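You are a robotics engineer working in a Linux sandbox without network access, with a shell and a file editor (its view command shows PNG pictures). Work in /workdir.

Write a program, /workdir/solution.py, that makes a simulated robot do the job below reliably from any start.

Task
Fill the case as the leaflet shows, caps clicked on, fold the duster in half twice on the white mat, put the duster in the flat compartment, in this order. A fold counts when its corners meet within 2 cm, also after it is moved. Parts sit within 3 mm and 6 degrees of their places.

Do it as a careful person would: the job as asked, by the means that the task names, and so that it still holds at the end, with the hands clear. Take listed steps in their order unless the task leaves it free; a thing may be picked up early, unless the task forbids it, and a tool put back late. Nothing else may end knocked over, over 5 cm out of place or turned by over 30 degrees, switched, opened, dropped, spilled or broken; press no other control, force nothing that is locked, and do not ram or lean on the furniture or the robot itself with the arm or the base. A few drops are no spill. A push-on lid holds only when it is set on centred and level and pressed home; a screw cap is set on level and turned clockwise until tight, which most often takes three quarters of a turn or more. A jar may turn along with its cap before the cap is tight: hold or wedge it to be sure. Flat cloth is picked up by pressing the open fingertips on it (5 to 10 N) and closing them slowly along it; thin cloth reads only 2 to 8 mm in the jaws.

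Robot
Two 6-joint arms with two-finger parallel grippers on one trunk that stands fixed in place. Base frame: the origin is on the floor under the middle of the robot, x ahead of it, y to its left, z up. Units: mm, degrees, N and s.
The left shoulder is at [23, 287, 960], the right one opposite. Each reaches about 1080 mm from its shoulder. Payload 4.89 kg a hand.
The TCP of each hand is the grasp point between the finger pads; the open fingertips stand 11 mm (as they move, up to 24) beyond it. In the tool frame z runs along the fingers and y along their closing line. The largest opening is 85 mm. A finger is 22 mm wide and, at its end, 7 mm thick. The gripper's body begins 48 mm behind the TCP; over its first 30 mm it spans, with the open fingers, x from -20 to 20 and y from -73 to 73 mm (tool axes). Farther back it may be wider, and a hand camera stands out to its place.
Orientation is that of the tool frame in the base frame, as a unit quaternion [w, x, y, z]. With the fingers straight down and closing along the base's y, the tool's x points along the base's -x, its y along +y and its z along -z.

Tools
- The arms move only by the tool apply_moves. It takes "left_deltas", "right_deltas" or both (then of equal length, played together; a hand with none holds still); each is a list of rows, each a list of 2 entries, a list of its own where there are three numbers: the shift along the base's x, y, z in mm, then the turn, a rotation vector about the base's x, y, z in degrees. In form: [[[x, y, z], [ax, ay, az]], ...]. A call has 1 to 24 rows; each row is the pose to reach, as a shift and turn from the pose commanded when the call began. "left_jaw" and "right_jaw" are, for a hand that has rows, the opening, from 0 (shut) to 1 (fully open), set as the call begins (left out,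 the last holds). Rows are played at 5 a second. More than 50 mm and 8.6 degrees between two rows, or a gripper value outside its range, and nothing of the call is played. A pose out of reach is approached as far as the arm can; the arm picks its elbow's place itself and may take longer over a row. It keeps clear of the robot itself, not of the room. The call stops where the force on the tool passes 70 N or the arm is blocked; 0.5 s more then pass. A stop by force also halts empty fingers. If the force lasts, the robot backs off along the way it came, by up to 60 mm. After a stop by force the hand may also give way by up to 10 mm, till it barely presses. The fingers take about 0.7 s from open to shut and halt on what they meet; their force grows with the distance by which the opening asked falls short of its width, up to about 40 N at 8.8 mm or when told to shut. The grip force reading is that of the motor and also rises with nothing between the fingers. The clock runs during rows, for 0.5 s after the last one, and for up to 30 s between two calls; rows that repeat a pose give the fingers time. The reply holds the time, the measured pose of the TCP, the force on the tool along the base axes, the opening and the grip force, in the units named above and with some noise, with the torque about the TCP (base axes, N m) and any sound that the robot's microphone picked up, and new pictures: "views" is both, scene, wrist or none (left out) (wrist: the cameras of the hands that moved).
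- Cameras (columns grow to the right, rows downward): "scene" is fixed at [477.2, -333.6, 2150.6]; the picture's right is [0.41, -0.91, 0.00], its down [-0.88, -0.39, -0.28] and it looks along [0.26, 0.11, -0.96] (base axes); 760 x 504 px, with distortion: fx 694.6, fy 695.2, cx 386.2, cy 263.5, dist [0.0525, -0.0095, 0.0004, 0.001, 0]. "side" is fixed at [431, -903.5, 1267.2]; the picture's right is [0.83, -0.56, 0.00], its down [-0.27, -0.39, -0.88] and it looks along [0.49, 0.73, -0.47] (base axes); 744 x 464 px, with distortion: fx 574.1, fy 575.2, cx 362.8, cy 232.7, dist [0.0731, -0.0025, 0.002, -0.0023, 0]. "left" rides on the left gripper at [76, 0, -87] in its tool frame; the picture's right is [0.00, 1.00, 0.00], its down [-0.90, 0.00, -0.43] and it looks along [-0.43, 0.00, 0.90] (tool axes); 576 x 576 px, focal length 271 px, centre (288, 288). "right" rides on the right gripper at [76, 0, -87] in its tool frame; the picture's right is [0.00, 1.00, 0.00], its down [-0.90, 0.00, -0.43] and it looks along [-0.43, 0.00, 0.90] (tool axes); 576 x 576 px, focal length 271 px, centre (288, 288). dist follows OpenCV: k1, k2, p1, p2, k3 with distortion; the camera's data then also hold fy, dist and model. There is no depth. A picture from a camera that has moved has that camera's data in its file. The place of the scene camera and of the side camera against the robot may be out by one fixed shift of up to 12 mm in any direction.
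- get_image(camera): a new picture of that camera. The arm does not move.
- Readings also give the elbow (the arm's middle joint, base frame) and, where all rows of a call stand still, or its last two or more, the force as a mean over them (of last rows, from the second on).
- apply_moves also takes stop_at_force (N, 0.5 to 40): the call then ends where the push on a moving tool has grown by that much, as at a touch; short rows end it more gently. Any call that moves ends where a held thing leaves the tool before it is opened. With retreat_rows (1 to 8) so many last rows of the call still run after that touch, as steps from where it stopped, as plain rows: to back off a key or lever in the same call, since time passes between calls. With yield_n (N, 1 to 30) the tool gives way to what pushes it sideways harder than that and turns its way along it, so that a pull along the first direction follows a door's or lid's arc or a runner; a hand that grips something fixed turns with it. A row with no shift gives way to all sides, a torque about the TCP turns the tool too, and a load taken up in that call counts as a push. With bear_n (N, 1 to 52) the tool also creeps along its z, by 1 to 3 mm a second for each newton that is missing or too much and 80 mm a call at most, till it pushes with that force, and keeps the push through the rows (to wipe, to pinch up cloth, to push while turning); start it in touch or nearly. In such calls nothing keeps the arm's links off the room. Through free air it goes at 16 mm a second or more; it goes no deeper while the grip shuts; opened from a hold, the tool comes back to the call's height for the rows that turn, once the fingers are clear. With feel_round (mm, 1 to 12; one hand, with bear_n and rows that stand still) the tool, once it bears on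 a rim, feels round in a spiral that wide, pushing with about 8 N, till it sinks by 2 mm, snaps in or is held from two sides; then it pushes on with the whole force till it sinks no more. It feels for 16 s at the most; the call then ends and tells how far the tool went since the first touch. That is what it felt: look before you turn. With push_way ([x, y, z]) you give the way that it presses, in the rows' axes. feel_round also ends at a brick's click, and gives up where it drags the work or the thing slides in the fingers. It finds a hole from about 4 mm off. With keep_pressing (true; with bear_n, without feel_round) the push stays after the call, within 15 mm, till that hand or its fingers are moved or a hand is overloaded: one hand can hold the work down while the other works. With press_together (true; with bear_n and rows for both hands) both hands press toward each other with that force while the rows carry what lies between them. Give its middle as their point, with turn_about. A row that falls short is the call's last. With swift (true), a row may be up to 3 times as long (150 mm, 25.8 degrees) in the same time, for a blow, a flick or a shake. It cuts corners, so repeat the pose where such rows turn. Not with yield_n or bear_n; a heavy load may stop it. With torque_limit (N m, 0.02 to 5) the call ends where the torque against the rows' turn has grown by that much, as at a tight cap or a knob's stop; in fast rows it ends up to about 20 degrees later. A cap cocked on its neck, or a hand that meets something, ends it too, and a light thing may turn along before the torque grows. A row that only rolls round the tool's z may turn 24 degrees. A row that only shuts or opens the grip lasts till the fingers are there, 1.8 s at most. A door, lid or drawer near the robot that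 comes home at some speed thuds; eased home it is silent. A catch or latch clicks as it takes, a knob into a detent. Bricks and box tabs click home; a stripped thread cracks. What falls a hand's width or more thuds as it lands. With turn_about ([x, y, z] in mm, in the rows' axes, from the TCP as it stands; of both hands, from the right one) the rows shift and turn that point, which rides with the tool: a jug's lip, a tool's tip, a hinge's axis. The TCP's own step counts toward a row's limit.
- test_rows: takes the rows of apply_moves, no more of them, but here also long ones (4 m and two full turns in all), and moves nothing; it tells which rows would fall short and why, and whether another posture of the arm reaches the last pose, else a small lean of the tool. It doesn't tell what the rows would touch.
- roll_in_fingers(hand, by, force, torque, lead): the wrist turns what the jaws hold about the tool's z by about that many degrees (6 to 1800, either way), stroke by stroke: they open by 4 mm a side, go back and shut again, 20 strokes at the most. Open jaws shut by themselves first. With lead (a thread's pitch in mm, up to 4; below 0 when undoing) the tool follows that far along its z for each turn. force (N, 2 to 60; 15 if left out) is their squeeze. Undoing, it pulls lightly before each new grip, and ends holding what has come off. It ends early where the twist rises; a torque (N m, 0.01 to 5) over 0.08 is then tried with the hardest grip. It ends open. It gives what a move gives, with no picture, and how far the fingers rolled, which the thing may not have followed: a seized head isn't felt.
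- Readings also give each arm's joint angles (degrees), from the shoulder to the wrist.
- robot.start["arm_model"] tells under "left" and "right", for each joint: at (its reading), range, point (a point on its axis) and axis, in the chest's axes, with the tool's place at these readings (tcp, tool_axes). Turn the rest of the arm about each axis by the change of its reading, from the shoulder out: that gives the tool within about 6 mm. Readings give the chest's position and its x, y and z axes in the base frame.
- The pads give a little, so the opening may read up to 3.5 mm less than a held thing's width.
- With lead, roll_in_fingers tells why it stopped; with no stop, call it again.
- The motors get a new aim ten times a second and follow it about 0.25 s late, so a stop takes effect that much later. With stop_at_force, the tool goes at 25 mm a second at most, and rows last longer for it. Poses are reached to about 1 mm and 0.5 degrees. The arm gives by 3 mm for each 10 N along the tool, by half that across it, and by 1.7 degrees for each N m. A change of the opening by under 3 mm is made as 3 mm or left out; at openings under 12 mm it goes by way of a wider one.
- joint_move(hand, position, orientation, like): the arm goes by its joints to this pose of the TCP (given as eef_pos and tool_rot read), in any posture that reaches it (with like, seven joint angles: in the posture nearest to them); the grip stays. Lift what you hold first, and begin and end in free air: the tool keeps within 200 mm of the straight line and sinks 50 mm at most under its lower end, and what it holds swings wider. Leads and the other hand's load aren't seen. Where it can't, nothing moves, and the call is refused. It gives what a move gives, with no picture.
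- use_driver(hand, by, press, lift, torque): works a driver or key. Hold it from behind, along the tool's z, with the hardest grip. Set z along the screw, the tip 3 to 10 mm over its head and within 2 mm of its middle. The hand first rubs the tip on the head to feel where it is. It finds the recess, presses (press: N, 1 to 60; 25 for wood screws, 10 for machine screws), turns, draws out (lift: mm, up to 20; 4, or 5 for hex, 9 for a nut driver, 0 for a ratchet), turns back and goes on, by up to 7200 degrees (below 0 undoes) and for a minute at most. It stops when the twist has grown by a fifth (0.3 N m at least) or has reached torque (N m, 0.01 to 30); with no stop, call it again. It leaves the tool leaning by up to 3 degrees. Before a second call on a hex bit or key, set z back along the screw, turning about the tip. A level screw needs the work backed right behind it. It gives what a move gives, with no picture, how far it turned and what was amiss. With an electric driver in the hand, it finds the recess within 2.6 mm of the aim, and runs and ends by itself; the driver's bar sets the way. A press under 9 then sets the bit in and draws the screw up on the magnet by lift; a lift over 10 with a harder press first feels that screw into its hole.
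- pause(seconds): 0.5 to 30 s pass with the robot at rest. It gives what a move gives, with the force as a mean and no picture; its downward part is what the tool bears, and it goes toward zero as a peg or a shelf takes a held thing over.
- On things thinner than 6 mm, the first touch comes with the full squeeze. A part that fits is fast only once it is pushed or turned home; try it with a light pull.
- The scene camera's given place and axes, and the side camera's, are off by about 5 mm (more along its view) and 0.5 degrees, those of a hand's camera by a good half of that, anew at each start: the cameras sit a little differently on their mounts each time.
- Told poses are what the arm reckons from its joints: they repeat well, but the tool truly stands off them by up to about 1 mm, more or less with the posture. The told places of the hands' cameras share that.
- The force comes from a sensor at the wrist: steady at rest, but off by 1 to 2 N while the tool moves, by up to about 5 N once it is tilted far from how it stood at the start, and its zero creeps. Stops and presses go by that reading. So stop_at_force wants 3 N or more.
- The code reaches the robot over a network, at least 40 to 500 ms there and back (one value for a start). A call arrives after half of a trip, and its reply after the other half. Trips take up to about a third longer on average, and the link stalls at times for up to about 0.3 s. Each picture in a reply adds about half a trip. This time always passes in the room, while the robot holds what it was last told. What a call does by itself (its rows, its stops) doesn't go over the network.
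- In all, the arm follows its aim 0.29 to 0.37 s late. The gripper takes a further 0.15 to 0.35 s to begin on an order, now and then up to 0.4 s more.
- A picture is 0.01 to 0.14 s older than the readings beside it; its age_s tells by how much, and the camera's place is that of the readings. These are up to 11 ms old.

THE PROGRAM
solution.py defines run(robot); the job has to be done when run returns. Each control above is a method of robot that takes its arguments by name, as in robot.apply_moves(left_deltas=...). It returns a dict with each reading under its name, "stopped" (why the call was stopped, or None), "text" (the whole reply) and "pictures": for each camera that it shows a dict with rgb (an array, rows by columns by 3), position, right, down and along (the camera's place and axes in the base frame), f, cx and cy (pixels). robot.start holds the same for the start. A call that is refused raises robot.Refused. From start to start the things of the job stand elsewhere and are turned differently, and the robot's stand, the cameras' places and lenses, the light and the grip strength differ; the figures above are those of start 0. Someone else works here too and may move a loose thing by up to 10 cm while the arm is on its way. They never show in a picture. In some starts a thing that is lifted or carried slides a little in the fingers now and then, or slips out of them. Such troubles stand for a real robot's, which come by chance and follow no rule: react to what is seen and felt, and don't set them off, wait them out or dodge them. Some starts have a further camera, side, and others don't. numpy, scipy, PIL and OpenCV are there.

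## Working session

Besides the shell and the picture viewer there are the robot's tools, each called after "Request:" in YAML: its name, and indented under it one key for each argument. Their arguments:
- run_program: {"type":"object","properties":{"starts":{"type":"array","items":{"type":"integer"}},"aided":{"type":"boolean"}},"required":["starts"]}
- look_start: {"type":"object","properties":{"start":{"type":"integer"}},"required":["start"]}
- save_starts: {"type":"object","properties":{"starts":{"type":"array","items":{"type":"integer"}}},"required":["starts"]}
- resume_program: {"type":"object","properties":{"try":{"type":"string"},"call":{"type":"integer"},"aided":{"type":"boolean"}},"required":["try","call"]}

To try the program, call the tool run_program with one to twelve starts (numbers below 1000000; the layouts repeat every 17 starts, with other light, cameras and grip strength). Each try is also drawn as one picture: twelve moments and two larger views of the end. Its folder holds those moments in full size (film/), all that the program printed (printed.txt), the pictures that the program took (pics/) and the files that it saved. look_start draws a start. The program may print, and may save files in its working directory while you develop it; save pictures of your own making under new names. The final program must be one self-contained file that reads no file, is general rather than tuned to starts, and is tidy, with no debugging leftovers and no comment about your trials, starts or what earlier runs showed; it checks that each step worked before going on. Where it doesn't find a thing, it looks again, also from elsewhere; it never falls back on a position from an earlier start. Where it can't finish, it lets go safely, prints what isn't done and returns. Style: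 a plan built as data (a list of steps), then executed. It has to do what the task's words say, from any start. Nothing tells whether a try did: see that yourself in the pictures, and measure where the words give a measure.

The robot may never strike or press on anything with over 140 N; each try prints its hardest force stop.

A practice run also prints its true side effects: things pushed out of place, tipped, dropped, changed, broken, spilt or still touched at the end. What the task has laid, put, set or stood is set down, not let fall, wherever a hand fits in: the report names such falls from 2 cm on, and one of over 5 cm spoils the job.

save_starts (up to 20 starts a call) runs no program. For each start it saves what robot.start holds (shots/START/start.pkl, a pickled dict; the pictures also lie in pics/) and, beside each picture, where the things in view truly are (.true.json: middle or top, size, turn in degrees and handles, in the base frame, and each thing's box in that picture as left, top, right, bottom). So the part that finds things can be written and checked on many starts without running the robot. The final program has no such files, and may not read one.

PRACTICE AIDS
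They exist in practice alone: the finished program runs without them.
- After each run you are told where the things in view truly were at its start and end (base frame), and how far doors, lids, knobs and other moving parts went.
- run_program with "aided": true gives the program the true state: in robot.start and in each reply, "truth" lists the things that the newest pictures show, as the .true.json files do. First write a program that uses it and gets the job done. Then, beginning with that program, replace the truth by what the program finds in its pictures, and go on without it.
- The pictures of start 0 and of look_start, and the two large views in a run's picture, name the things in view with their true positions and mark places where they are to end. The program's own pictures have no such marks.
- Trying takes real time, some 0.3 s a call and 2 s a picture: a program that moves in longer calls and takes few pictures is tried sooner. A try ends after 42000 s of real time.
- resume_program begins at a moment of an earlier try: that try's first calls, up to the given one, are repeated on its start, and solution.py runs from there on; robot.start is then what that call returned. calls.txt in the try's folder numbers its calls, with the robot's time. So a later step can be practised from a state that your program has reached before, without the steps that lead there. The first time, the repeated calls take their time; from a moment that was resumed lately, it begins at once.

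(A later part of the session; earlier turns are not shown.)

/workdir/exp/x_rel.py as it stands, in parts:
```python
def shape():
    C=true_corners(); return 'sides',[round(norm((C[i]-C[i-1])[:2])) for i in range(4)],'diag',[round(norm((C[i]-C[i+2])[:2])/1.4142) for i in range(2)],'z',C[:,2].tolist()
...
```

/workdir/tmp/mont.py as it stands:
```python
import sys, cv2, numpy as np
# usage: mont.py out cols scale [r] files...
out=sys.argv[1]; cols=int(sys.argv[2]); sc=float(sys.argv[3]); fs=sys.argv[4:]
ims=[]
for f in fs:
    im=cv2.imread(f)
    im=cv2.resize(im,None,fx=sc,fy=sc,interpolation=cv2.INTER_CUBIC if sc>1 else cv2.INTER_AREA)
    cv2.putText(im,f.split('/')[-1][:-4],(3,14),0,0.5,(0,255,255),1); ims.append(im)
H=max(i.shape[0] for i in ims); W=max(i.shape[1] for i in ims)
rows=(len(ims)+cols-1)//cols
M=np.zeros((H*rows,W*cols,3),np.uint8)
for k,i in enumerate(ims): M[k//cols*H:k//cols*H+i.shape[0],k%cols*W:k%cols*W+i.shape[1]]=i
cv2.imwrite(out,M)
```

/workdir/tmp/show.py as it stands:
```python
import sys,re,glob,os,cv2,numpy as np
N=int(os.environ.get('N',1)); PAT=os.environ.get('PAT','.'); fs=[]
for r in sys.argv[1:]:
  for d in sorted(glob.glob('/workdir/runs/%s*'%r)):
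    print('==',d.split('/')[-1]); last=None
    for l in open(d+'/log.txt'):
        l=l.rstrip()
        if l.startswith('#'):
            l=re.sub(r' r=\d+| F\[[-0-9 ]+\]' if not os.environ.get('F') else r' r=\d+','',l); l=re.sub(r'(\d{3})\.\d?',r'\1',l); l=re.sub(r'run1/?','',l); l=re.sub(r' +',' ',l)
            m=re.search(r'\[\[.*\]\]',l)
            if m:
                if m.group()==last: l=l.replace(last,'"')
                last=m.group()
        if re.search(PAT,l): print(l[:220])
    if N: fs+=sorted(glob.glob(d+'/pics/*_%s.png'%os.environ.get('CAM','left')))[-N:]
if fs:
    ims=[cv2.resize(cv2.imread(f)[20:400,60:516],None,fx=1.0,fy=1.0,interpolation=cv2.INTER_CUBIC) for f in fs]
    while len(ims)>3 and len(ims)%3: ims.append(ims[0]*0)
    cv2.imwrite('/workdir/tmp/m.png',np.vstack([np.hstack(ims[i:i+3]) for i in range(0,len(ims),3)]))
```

Request:
run_program:
  starts: [2,14,3]
  aided: true

```text
start 2: the program ran to its end; ended at 250 s after 114 calls; force stops 0; side effects: none; picture: runs/030_start2/film.png
truly, at the start (base frame, mm): eyepiece case middle [764.0, -46.0, 752.0], turned -93.0 degrees; red eyepiece middle [867.0, -246.0, 771.0], turned 109.0 degrees; yellow eyepiece middle [614.0, -194.0, 771.0], turned 170.0 degrees; blue eyepiece middle [718.0, -220.0, 771.0], turned -8.0 degrees; brass extender tube middle [647.0, -425.0, 779.0], turned 129.0 degrees; lens fluid bottle middle [716.0, -460.0, 780.0], turned -49.0 degrees; orange dust blower middle [795.0, -255.0, 791.0], turned 131.0 degrees; white eye cap middle [867.0, -346.0, 747.0], turned 74.0 degrees; white eye cap middle [803.0, -464.0, 747.0], turned -20.0 degrees; white eye cap middle [957.0, -351.0, 747.0], turned -157.0 degrees; green tube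 cap middle [676.0, -324.0, 747.0], turned 45.0 degrees; teal bottle cap middle [584.0, -329.0, 747.0], turned 177.0 degrees; duster middle [703.0, 275.0, 757.0], its own corners [[680.0, 369.0, 743.0], [696.0, 294.0, 742.0], [772.0, 164.0, 743.0], [765.0, 194.0, 743.0]], 22% lying open; white mat top [740.0, 250.0, 742.0], turned -90.0 degrees; flat compartment top [698.0, -43.0, 745.0], turned -93.0 degrees
truly, at the end (base frame, mm): eyepiece case middle [764.0, -46.0, 752.0], turned -93.0 degrees; red eyepiece middle [867.0, -246.0, 771.0], turned 109.0 degrees; yellow eyepiece middle [614.0, -194.0, 771.0], turned 170.0 degrees; blue eyepiece middle [718.0, -220.0, 771.0], turned -8.0 degrees; brass extender tube middle [647.0, -425.0, 779.0], turned 129.0 degrees; lens fluid bottle middle [716.0, -460.0, 780.0], turned -49.0 degrees; orange dust blower middle [795.0, -255.0, 791.0], turned 131.0 degrees; white eye cap middle [867.0, -346.0, 747.0], turned 74.0 degrees; white eye cap middle [803.0, -464.0, 747.0], turned -20.0 degrees; white eye cap middle [957.0, -351.0, 747.0], turned -157.0 degrees; green tube cap middle [676.0, -324.0, 747.0], turned 45.0 degrees; teal bottle cap middle [584.0, -329.0, 747.0], turned 177.0 degrees; duster middle [697.0, 251.0, 749.0], its own corners [[852.0, 372.0, 758.0], [698.0, 170.0, 743.0], [624.0, 110.0, 747.0], [673.0, 228.0, 743.0]], 40% lying open; white mat top [740.0, 250.0, 742.0], turned -90.0 degrees; flat compartment top [698.0, -43.0, 745.0], turned -93.0 degrees

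start 14: the program ran to its end; ended at 249 s after 124 calls; force stops 0; side effects: none; picture: runs/030_start14/film.png
truly, at the start (base frame, mm): eyepiece case middle [770.0, 2.0, 752.0], turned -93.0 degrees; red eyepiece middle [702.0, -339.0, 771.0], turned -43.0 degrees; yellow eyepiece middle [911.0, -274.0, 771.0], turned -66.0 degrees; blue eyepiece middle [729.0, -210.0, 771.0], turned -66.0 degrees; brass extender tube middle [780.0, -281.0, 779.0], turned 109.0 degrees; lens fluid bottle middle [990.0, -78.0, 780.0], turned -49.0 degrees; orange dust blower middle [802.0, -199.0, 791.0], turned -25.0 degrees; white eye cap middle [983.0, -252.0, 747.0], turned 128.0 degrees; white eye cap middle [987.0, -165.0, 747.0], turned 166.0 degrees; white eye cap middle [631.0, -324.0, 747.0], turned -80.0 degrees; green tube cap middle [883.0, -197.0, 747.0], turned -11.0 degrees; teal bottle cap middle [777.0, -427.0, 747.0], turned 159.0 degrees; duster middle [806.0, 282.0, 758.0], its own corners [[766.0, 352.0, 743.0], [803.0, 287.0, 743.0], [890.0, 177.0, 743.0], [769.0, 248.0, 743.0]], 21% lying open; white mat top [790.0, 300.0, 742.0], turned -90.0 degrees; flat compartment top [704.0, 6.0, 745.0], turned -93.0 degrees
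truly, at the end (base frame, mm): eyepiece case middle [770.0, 2.0, 752.0], turned -93.0 degrees; red eyepiece middle [702.0, -339.0, 771.0], turned -43.0 degrees; yellow eyepiece middle [911.0, -274.0, 771.0], turned -66.0 degrees; blue eyepiece middle [729.0, -210.0, 771.0], turned -66.0 degrees; brass extender tube middle [780.0, -281.0, 779.0], turned 109.0 degrees; lens fluid bottle middle [990.0, -78.0, 780.0], turned -49.0 degrees; orange dust blower middle [802.0, -199.0, 791.0], turned -25.0 degrees; white eye cap middle [983.0, -252.0, 747.0], turned 128.0 degrees; white eye cap middle [987.0, -165.0, 747.0], turned 166.0 degrees; white eye cap middle [631.0, -324.0, 747.0], turned -80.0 degrees; green tube cap middle [883.0, -197.0, 747.0], turned -11.0 degrees; teal bottle cap middle [777.0, -427.0, 747.0], turned 159.0 degrees; duster middle [736.0, 258.0, 745.0], its own corners [[811.0, 114.0, 741.0], [890.0, 328.0, 749.0], [664.0, 431.0, 748.0], [728.0, 201.0, 743.0]], 80% lying open; white mat top [790.0, 300.0, 742.0], turned -90.0 degrees; flat compartment top [704.0, 6.0, 745.0], turned -93.0 degrees

start 3: the program ran to its end; ended at 256 s after 125 calls; force stops 0; side effects: none; picture: runs/030_start3/film.png
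truly, at the start (base frame, mm): eyepiece case middle [439.0, -255.0, 752.0], turned -91.0 degrees; red eyepiece middle [278.0, -502.0, 771.0], turned 65.0 degrees; yellow eyepiece middle [303.0, -421.0, 771.0], turned 76.0 degrees; blue eyepiece middle [548.0, -505.0, 771.0], turned -3.0 degrees; brass extender tube middle [525.0, -675.0, 779.0], turned 109.0 degrees; lens fluid bottle middle [374.0, -527.0, 780.0], turned -168.0 degrees; orange dust blower middle [556.0, -400.0, 791.0], turned 8.0 degrees; white eye cap middle [278.0, -614.0, 747.0], turned 65.0 degrees; white eye cap middle [421.0, -416.0, 747.0], turned -45.0 degrees; white eye cap middle [537.0, -598.0, 747.0], turned 60.0 degrees; green tube cap middle [354.0, -639.0, 747.0], turned -96.0 degrees; teal bottle cap middle [486.0, -424.0, 747.0], turned -134.0 degrees; duster middle [394.0, 60.0, 760.0], its own corners [[372.0, 137.0, 743.0], [425.0, 61.0, 743.0], [471.0, -49.0, 747.0], [354.0, 43.0, 743.0]], 25% lying open; white mat top [440.0, 50.0, 742.0], turned -90.0 degrees; flat compartment top [374.0, -253.0, 745.0], turned -91.0 degrees; finned lamp block middle [410.0, -1010.0, 762.0], turned -90.0 degrees
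truly, at the end (base frame, mm): eyepiece case middle [439.0, -255.0, 752.0], turned -91.0 degrees; red eyepiece middle [278.0, -502.0, 771.0], turned 65.0 degrees; yellow eyepiece middle [303.0, -421.0, 771.0], turned 76.0 degrees; blue eyepiece middle [548.0, -505.0, 771.0], turned -3.0 degrees; brass extender tube middle [525.0, -675.0, 779.0], turned 109.0 degrees; lens fluid bottle middle [374.0, -527.0, 780.0], turned -168.0 degrees; orange dust blower middle [556.0, -400.0, 791.0], turned 8.0 degrees; white eye cap middle [278.0, -614.0, 747.0], turned 65.0 degrees; white eye cap middle [421.0, -416.0, 747.0], turned -45.0 degrees; white eye cap middle [537.0, -598.0, 747.0], turned 60.0 degrees; green tube cap middle [354.0, -639.0, 747.0], turned -96.0 degrees; teal bottle cap middle [486.0, -424.0, 747.0], turned -134.0 degrees; duster middle [424.0, 46.0, 743.0], its own corners [[282.0, 175.0, 743.0], [298.0, -90.0, 754.0], [564.0, -85.0, 753.0], [553.0, 188.0, 747.0]], 99% lying open; white mat top [440.0, 50.0, 742.0], turned -90.0 degrees; flat compartment top [374.0, -253.0, 745.0], turned -91.0 degrees
```

```bash
cd /workdir; for r in runs/030*; do echo == $r; grep -E 'fit_mount|MAT|OUTLINE|scoop \(|drape \[|STOP|TROUB|would' $r/log.txt | sed 's/\[\[.*\]\]//; s/whole True//; s/OUTLINE//; s/array//g' | cut -c1-150; done; python3 tmp/mont.py tmp/m.png 7 0.4 runs/030_start2/o*.png runs/030_start14/o*.png runs/030_start3/o*.png
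```

```text
== runs/030_start14
  >> fit_mount (([-1.02,  1.2 ,  0.32,  0.12,  0.01, -0.17]), ([768.7,   3. ,  -3.1]), 0.27, [3, 3, 3, 3])
  >> fit_mount (([ 0.78, -1.48,  7.  ,  0.17, -0.26, -0.1 ]), ([790.4, 299.7,  -0.2]), 0.35, [72, 63, 76])
MAT [790.43958945 299.71274371] [790.0, 300.0, 742.0]
 o022 cover 0.193  tips [887, 179]*2:0.43 [769, 377]:0.22 [770, 247]*3:0.35
  >> scoop (True, 'left', 1.2, 'yaw 62 in 164', 'lean 4')
 o034 cover 0.385  tips [668, 205]*0:0.16 
 o039 cover 0.369  tips [764, 188]:0.54 [903, 418]*2:0.06 [628, 247]:0.15 [670, 203]*0:0.12 
  >> scoop (True, 'left', 1.5, 'yaw 15 in 105', 'lean 8')
 o054 cover 0.569  tips [810, 170]:0.10 [914, 413]:0.09 [895, 432]*3:0.01 [666, 187]*1:1.00 
 o059 cover 0.539  tips [800, 161]:0.15 [889, 428]*3:0.00 [668, 188]*1:0.96 
  >> scoop (True, 'left', 1.5, 'yaw -51 in 39', 'lean 4')
 o072 cover 0.727  tips  
 o077 cover 0.697  tips [891, 188]*2:0.01 [888, 439]:0.13 
  >> scoop (True, 'left', 2.0, 'yaw -10 in -101', 'lean 2')
 o089 cover 0.677  tips [629, 216]*3:0.00 
 o094 cover 0.640  tips [833, 170]:0.16 [918, 412]*1:0.01 [900, 438]:0.09 [628, 212]*3:0.06 
  >> scoop (True, 'left', 2.0, 'yaw 35 in 125', 'lean 2')
 o106 cover 0.389  tips [682, 322]:0.42 [670, 206]*0:0.75 
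  >> scoop (True, 'right', 2.5, 'yaw 79 in -11', 'lean 20')
===== drape []
#116 t=236 r=981 drape/carry  l[ 918.2  408.  1038.8] F[ 1 -2  1] g1.5/6 r[ 904.4  157.2 1029.9] F[2 1 0] g2.5/6  0.17 z1027 STOP 2 (left hand): force
TROUBLE the duster could not be spread out
== runs/030_start2
  >> fit_mount (([-1.63, -1.4 , -4.33, -0.25, -0.1 ,  0.13]), ([762.7, -47.1,  -2.6]), 0.38, [3, 3, 3, 3])
  >> fit_mount (([ 0.21, -1.67,  7.55,  0.16,  0.03, -0.  ]), ([739.2, 249.5,  -0.2]), 0.37, [71, 62, 76])
MAT [739.19671407 249.51803504] [740.0, 250.0, 742.0]
 o022 cover 0.212  tips [770, 166]*2:0.48 [686, 384]:0.43 
  >> scoop (True, 'left', 1.6, 'yaw 71 in 161', 'lean 5')
 o037 cover 0.409  tips [554, 162]*0:0.80 [720, 148]*1:0.34 
 o042 cover 0.398 whole False tips [720, 151]*1:0.52 [847, 375]*2:0.11 [556, 166]*0:0.60 
  >> scoop (True, 'left', 1.9, 'yaw -41 in 49', 'lean 8')
 o057 cover 0.310  tips [724, 195]*1:0.02 [846, 362]*0:0.01 [584, 115]*2:0.02 
 o062 cover 0.301  tips [718, 190]*1:0.01 [581, 113]*2:0.01 
  >> scoop (True, 'left', 1.6, 'yaw -54 in -143', 'lean 7')
 o076 cover 0.416  tips [611, 94]*2:0.00 
 o081 cover 0.407  tips [863, 369]*0:0.07 [610, 90]*2:0.03 
  >> scoop (True, 'left', 2.4, 'yaw -67 in -157', 'lean 5')
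 o094 cover 0.415  tips  
 o099 cover 0.408  tips [614, 89]*2:0.02 [858, 371]*0:0.17 
  >> scoop (True, 'left', 1.6, 'yaw -73 in -163', 'lean 4')
 o112 cover 0.393  tips [629, 110]*2:0.02 
TROUBLE the duster could not be spread out
== runs/030_start3
  >> fit_mount (([-2.21, -0.14,  4.35,  0.08,  0.02,  0.08]), ([ 438.3, -255.9,   -1.4]), 0.38, [3, 3, 3, 3])
  >> fit_mount (([ 2.46,  1.22,  3.17, -0.04, -0.08, -0.05]), ([439.6,  49.5,  -0.4]), 0.38, [71, 56, 72])
MAT [439.57563034  49.48174605] [440.0, 50.0, 742.0]
 o022 cover 0.239  tips [471, -50]*2:0.00 [375, 168]:0.17 
  >> scoop (True, 'left', 2.4, 'yaw 20 in -70', 'lean 0')
 o035 cover 0.431  tips [358, -93]*2:1.00 
 o039 cover 0.414  tips [359, -89]*2:1.00 
  >> scoop (True, 'left', 2.4, 'yaw -28 in 62', 'lean 4')
 o052 cover 0.418  tips [560, 157]:0.11 [262, -64]*0:0.87 
 o056 cover 0.404  tips [563, 169]*2:0.21 [264, -60]*0:0.88 
  >> scoop (True, 'left', 1.6, 'yaw -42 in 48', 'lean 8')
 o071 cover 0.488  tips [483, -20]*1:0.00 [352, -126]*2:0.21 
 o075 cover 0.470  tips [481, -25]*1:0.00 [353, -122]*2:0.22 
  >> scoop (True, 'left', 4.0, 'yaw -53 in 61', 'lean 12')
 o090 cover 0.372  tips [430, -42]*3:0.00 [579, 153]:0.10 [536, 175]:0.10 [332, -90]*0:1.00 
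 o094 cover 0.366  tips [428, -43]*3:0.00 [583, 159]*2:0.06 [332, -86]*0:0.76 
  >> scoop (True, 'left', 1.6, 'yaw -31 in 59', 'lean 4')
 o107 cover 0.516  tips [439, -61]*1:0.40 [323, -113]*2:0.49 
  >> scoop (True, 'right', 1.9, 'yaw 2 in 92', 'lean 2')
===== drape []
#117 t=243 r=1056 drape/carry  l[ 570.   162.  1040.4] F[ 0 -2  0] g1.6/38 r[ 569.6  -86.7 1040.4] F[0 2 0] g1.9/9  0.14 z1029 STOP 1 (left hand): for
TROUBLE the duster could not be spread out
```

View /workdir/tmp/m.png

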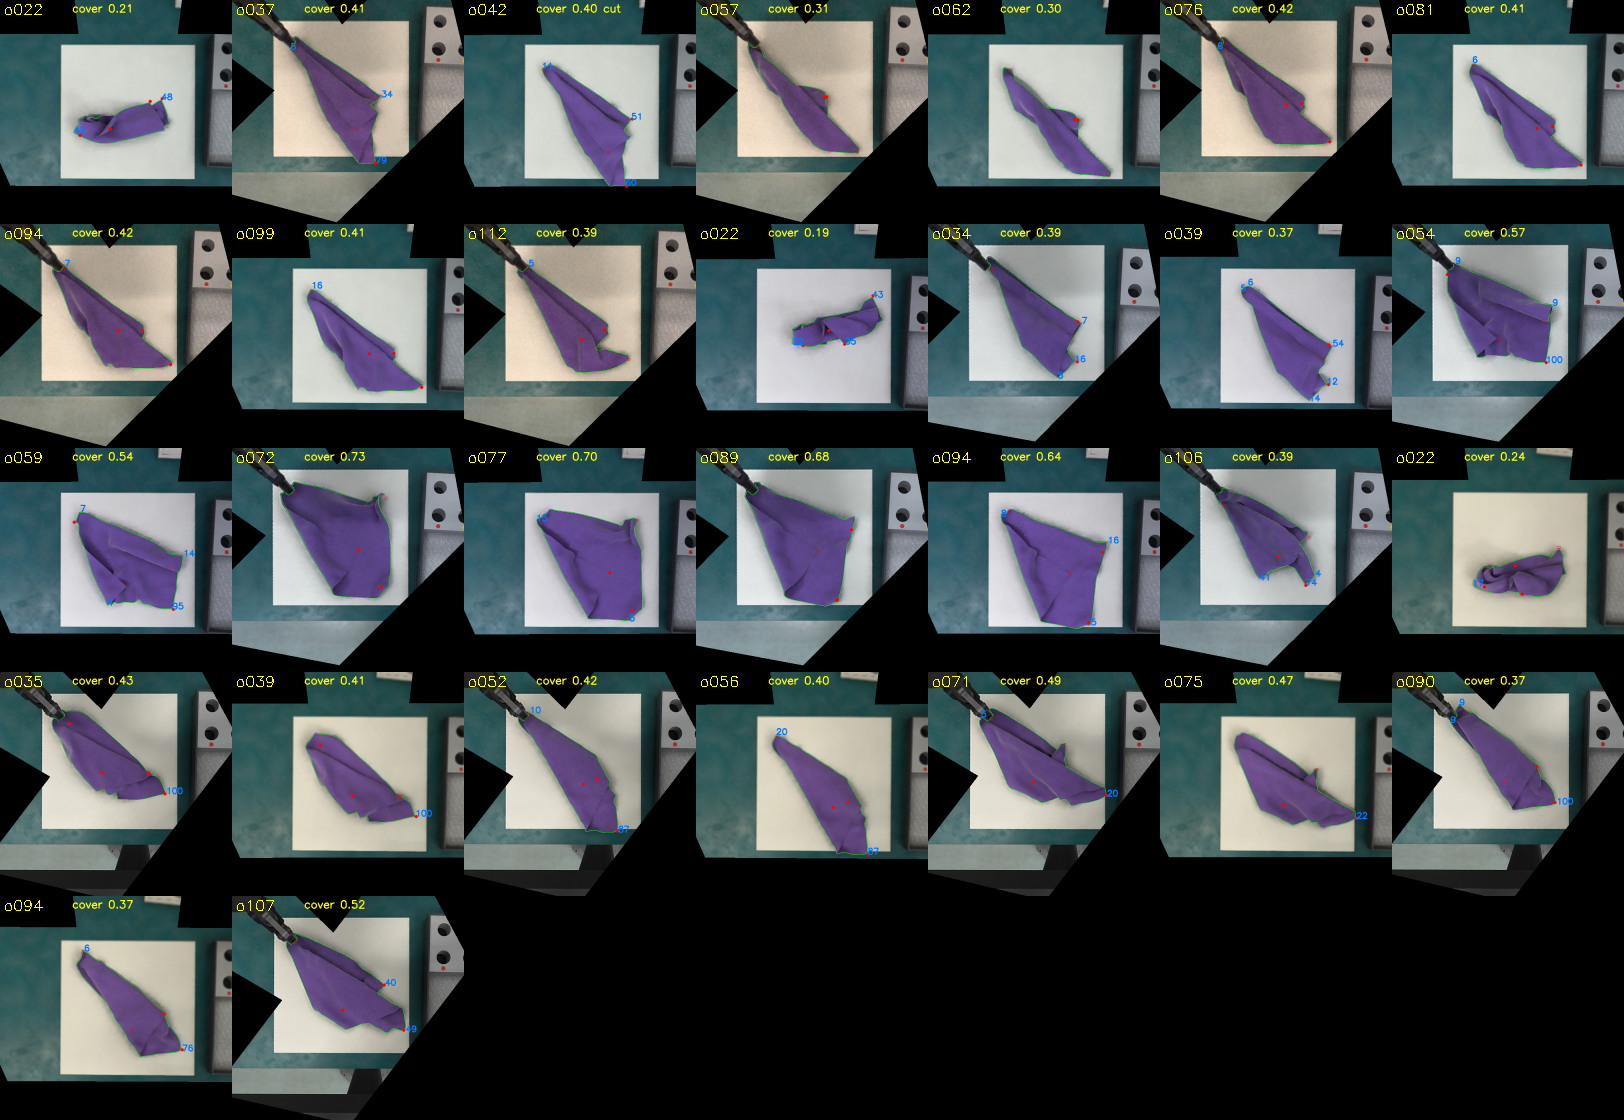

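```bash
cd /workdir && N=0 PAT='^#1(1[5-9]|2[0-9])' python3 tmp/show.py 030_start3 | cut -c1-190; python3 - <<'E'
import cv2,numpy as np
ims=[cv2.imread('runs/030_start%d/film.png'%s) for s in (3,14)]
print(ims[0].shape)
import glob
print(glob.glob('runs/030_start3/film/*')[:20])
H=ims[0].shape[0]
cv2.imwrite('tmp/m.png',np.vstack([i[int(H*0.58):] for i in ims]))
E
```

```text
== 030_start3
#115 t=235 scoop/bear r[437 -36.8 767] g1.9/8 [[546,162,756],[437,-36,744],[326,-108,743],[376,44,743]] 0.49 z769
#116 t=240 drape/carry l[ 569 138 1039] g1.6/39 r[ 570 -62. 1035] g1.9/9 [[569,138,1016],[570,-61,1012],[595,-91,763],[629,168,782]] 0.19 z1028
#117 t=243 drape/carry l[ 570 162 1040] g1.6/38 r[ 569 -86.7 1040] g1.9/9 [[569,162,1016],[569,-86,1017],[568,-91,767],[627,161,783]] 0.14 z1029 STOP 1 (left hand): force
#118 t=246 drape/carry l[304 158 770 ] g1.6/39 r[304 -82.9 769] g1.9/9 [[304,157,746],[305,-82,746],[563,-85,754],[553,188,747]] 0.97 z758
#119 t=247 open_out/release_corners l[304 157 768] g1.6/39 r[305 -82.9 767] g1.9/9 [[304,157,744],[305,-82,744],[563,-85,754],[553,188,747]] 0.97 z757
#120 t=248 release_corners/bear l[300 162 767] g11.5/0 r[300 -87.3 767] g12.0/1 [[304,172,746],[305,-84,751],[564,-85,753],[553,188,747]] 0.98 z755
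#121 t=250 release_corners/bear l[296 166 766] g23.6/0 r[296 -91.6 766] g24.0/0 [[288,174,743],[305,-84,751],[564,-85,753],[553,188,747]] 0.99 z753
#122 t=252 release_corners/brush l[296 166 766] g23.6/0 r[296 -91.6 766] g24.0/0 " 0.99 z753
#123 t=254 brush/carry l[264 197 768] g23.6/0 r[ 264 -123 769 ] g24.0/0 [[282,175,743],[298,-90,754],[564,-85,753],[553,188,747]] 0.99 z754
#124 t=255 spread/let_go l[264 196 768] g23.6/0 r[ 264 -123 768] g24.0/0 " 0.99 z754
#125 t=256 spread/let_go l[264 197 828] g23.6/0 r[ 264 -123 829] g24.0/0 " 0.99 z754
(1000, 1280, 3)
['runs/030_start3/film/06_115s.png', 'runs/030_start3/film/07_137s.png', 'runs/030_start3/film/10_221s.png', 'runs/030_start3/film/03_48s.png', 'runs/030_start3/film/09_185s.png', 'runs/030_start3/film/04_70s.png', 'runs/030_start3/film/00_0s.png', 'runs/030_start3/film/01_19s.png', 'runs/030_start3/film/11_256s.png', 'runs/030_start3/film/05_91s.png', 'runs/030_start3/film/02_36s.png', 'runs/030_start3/film/08_163s.png']
```

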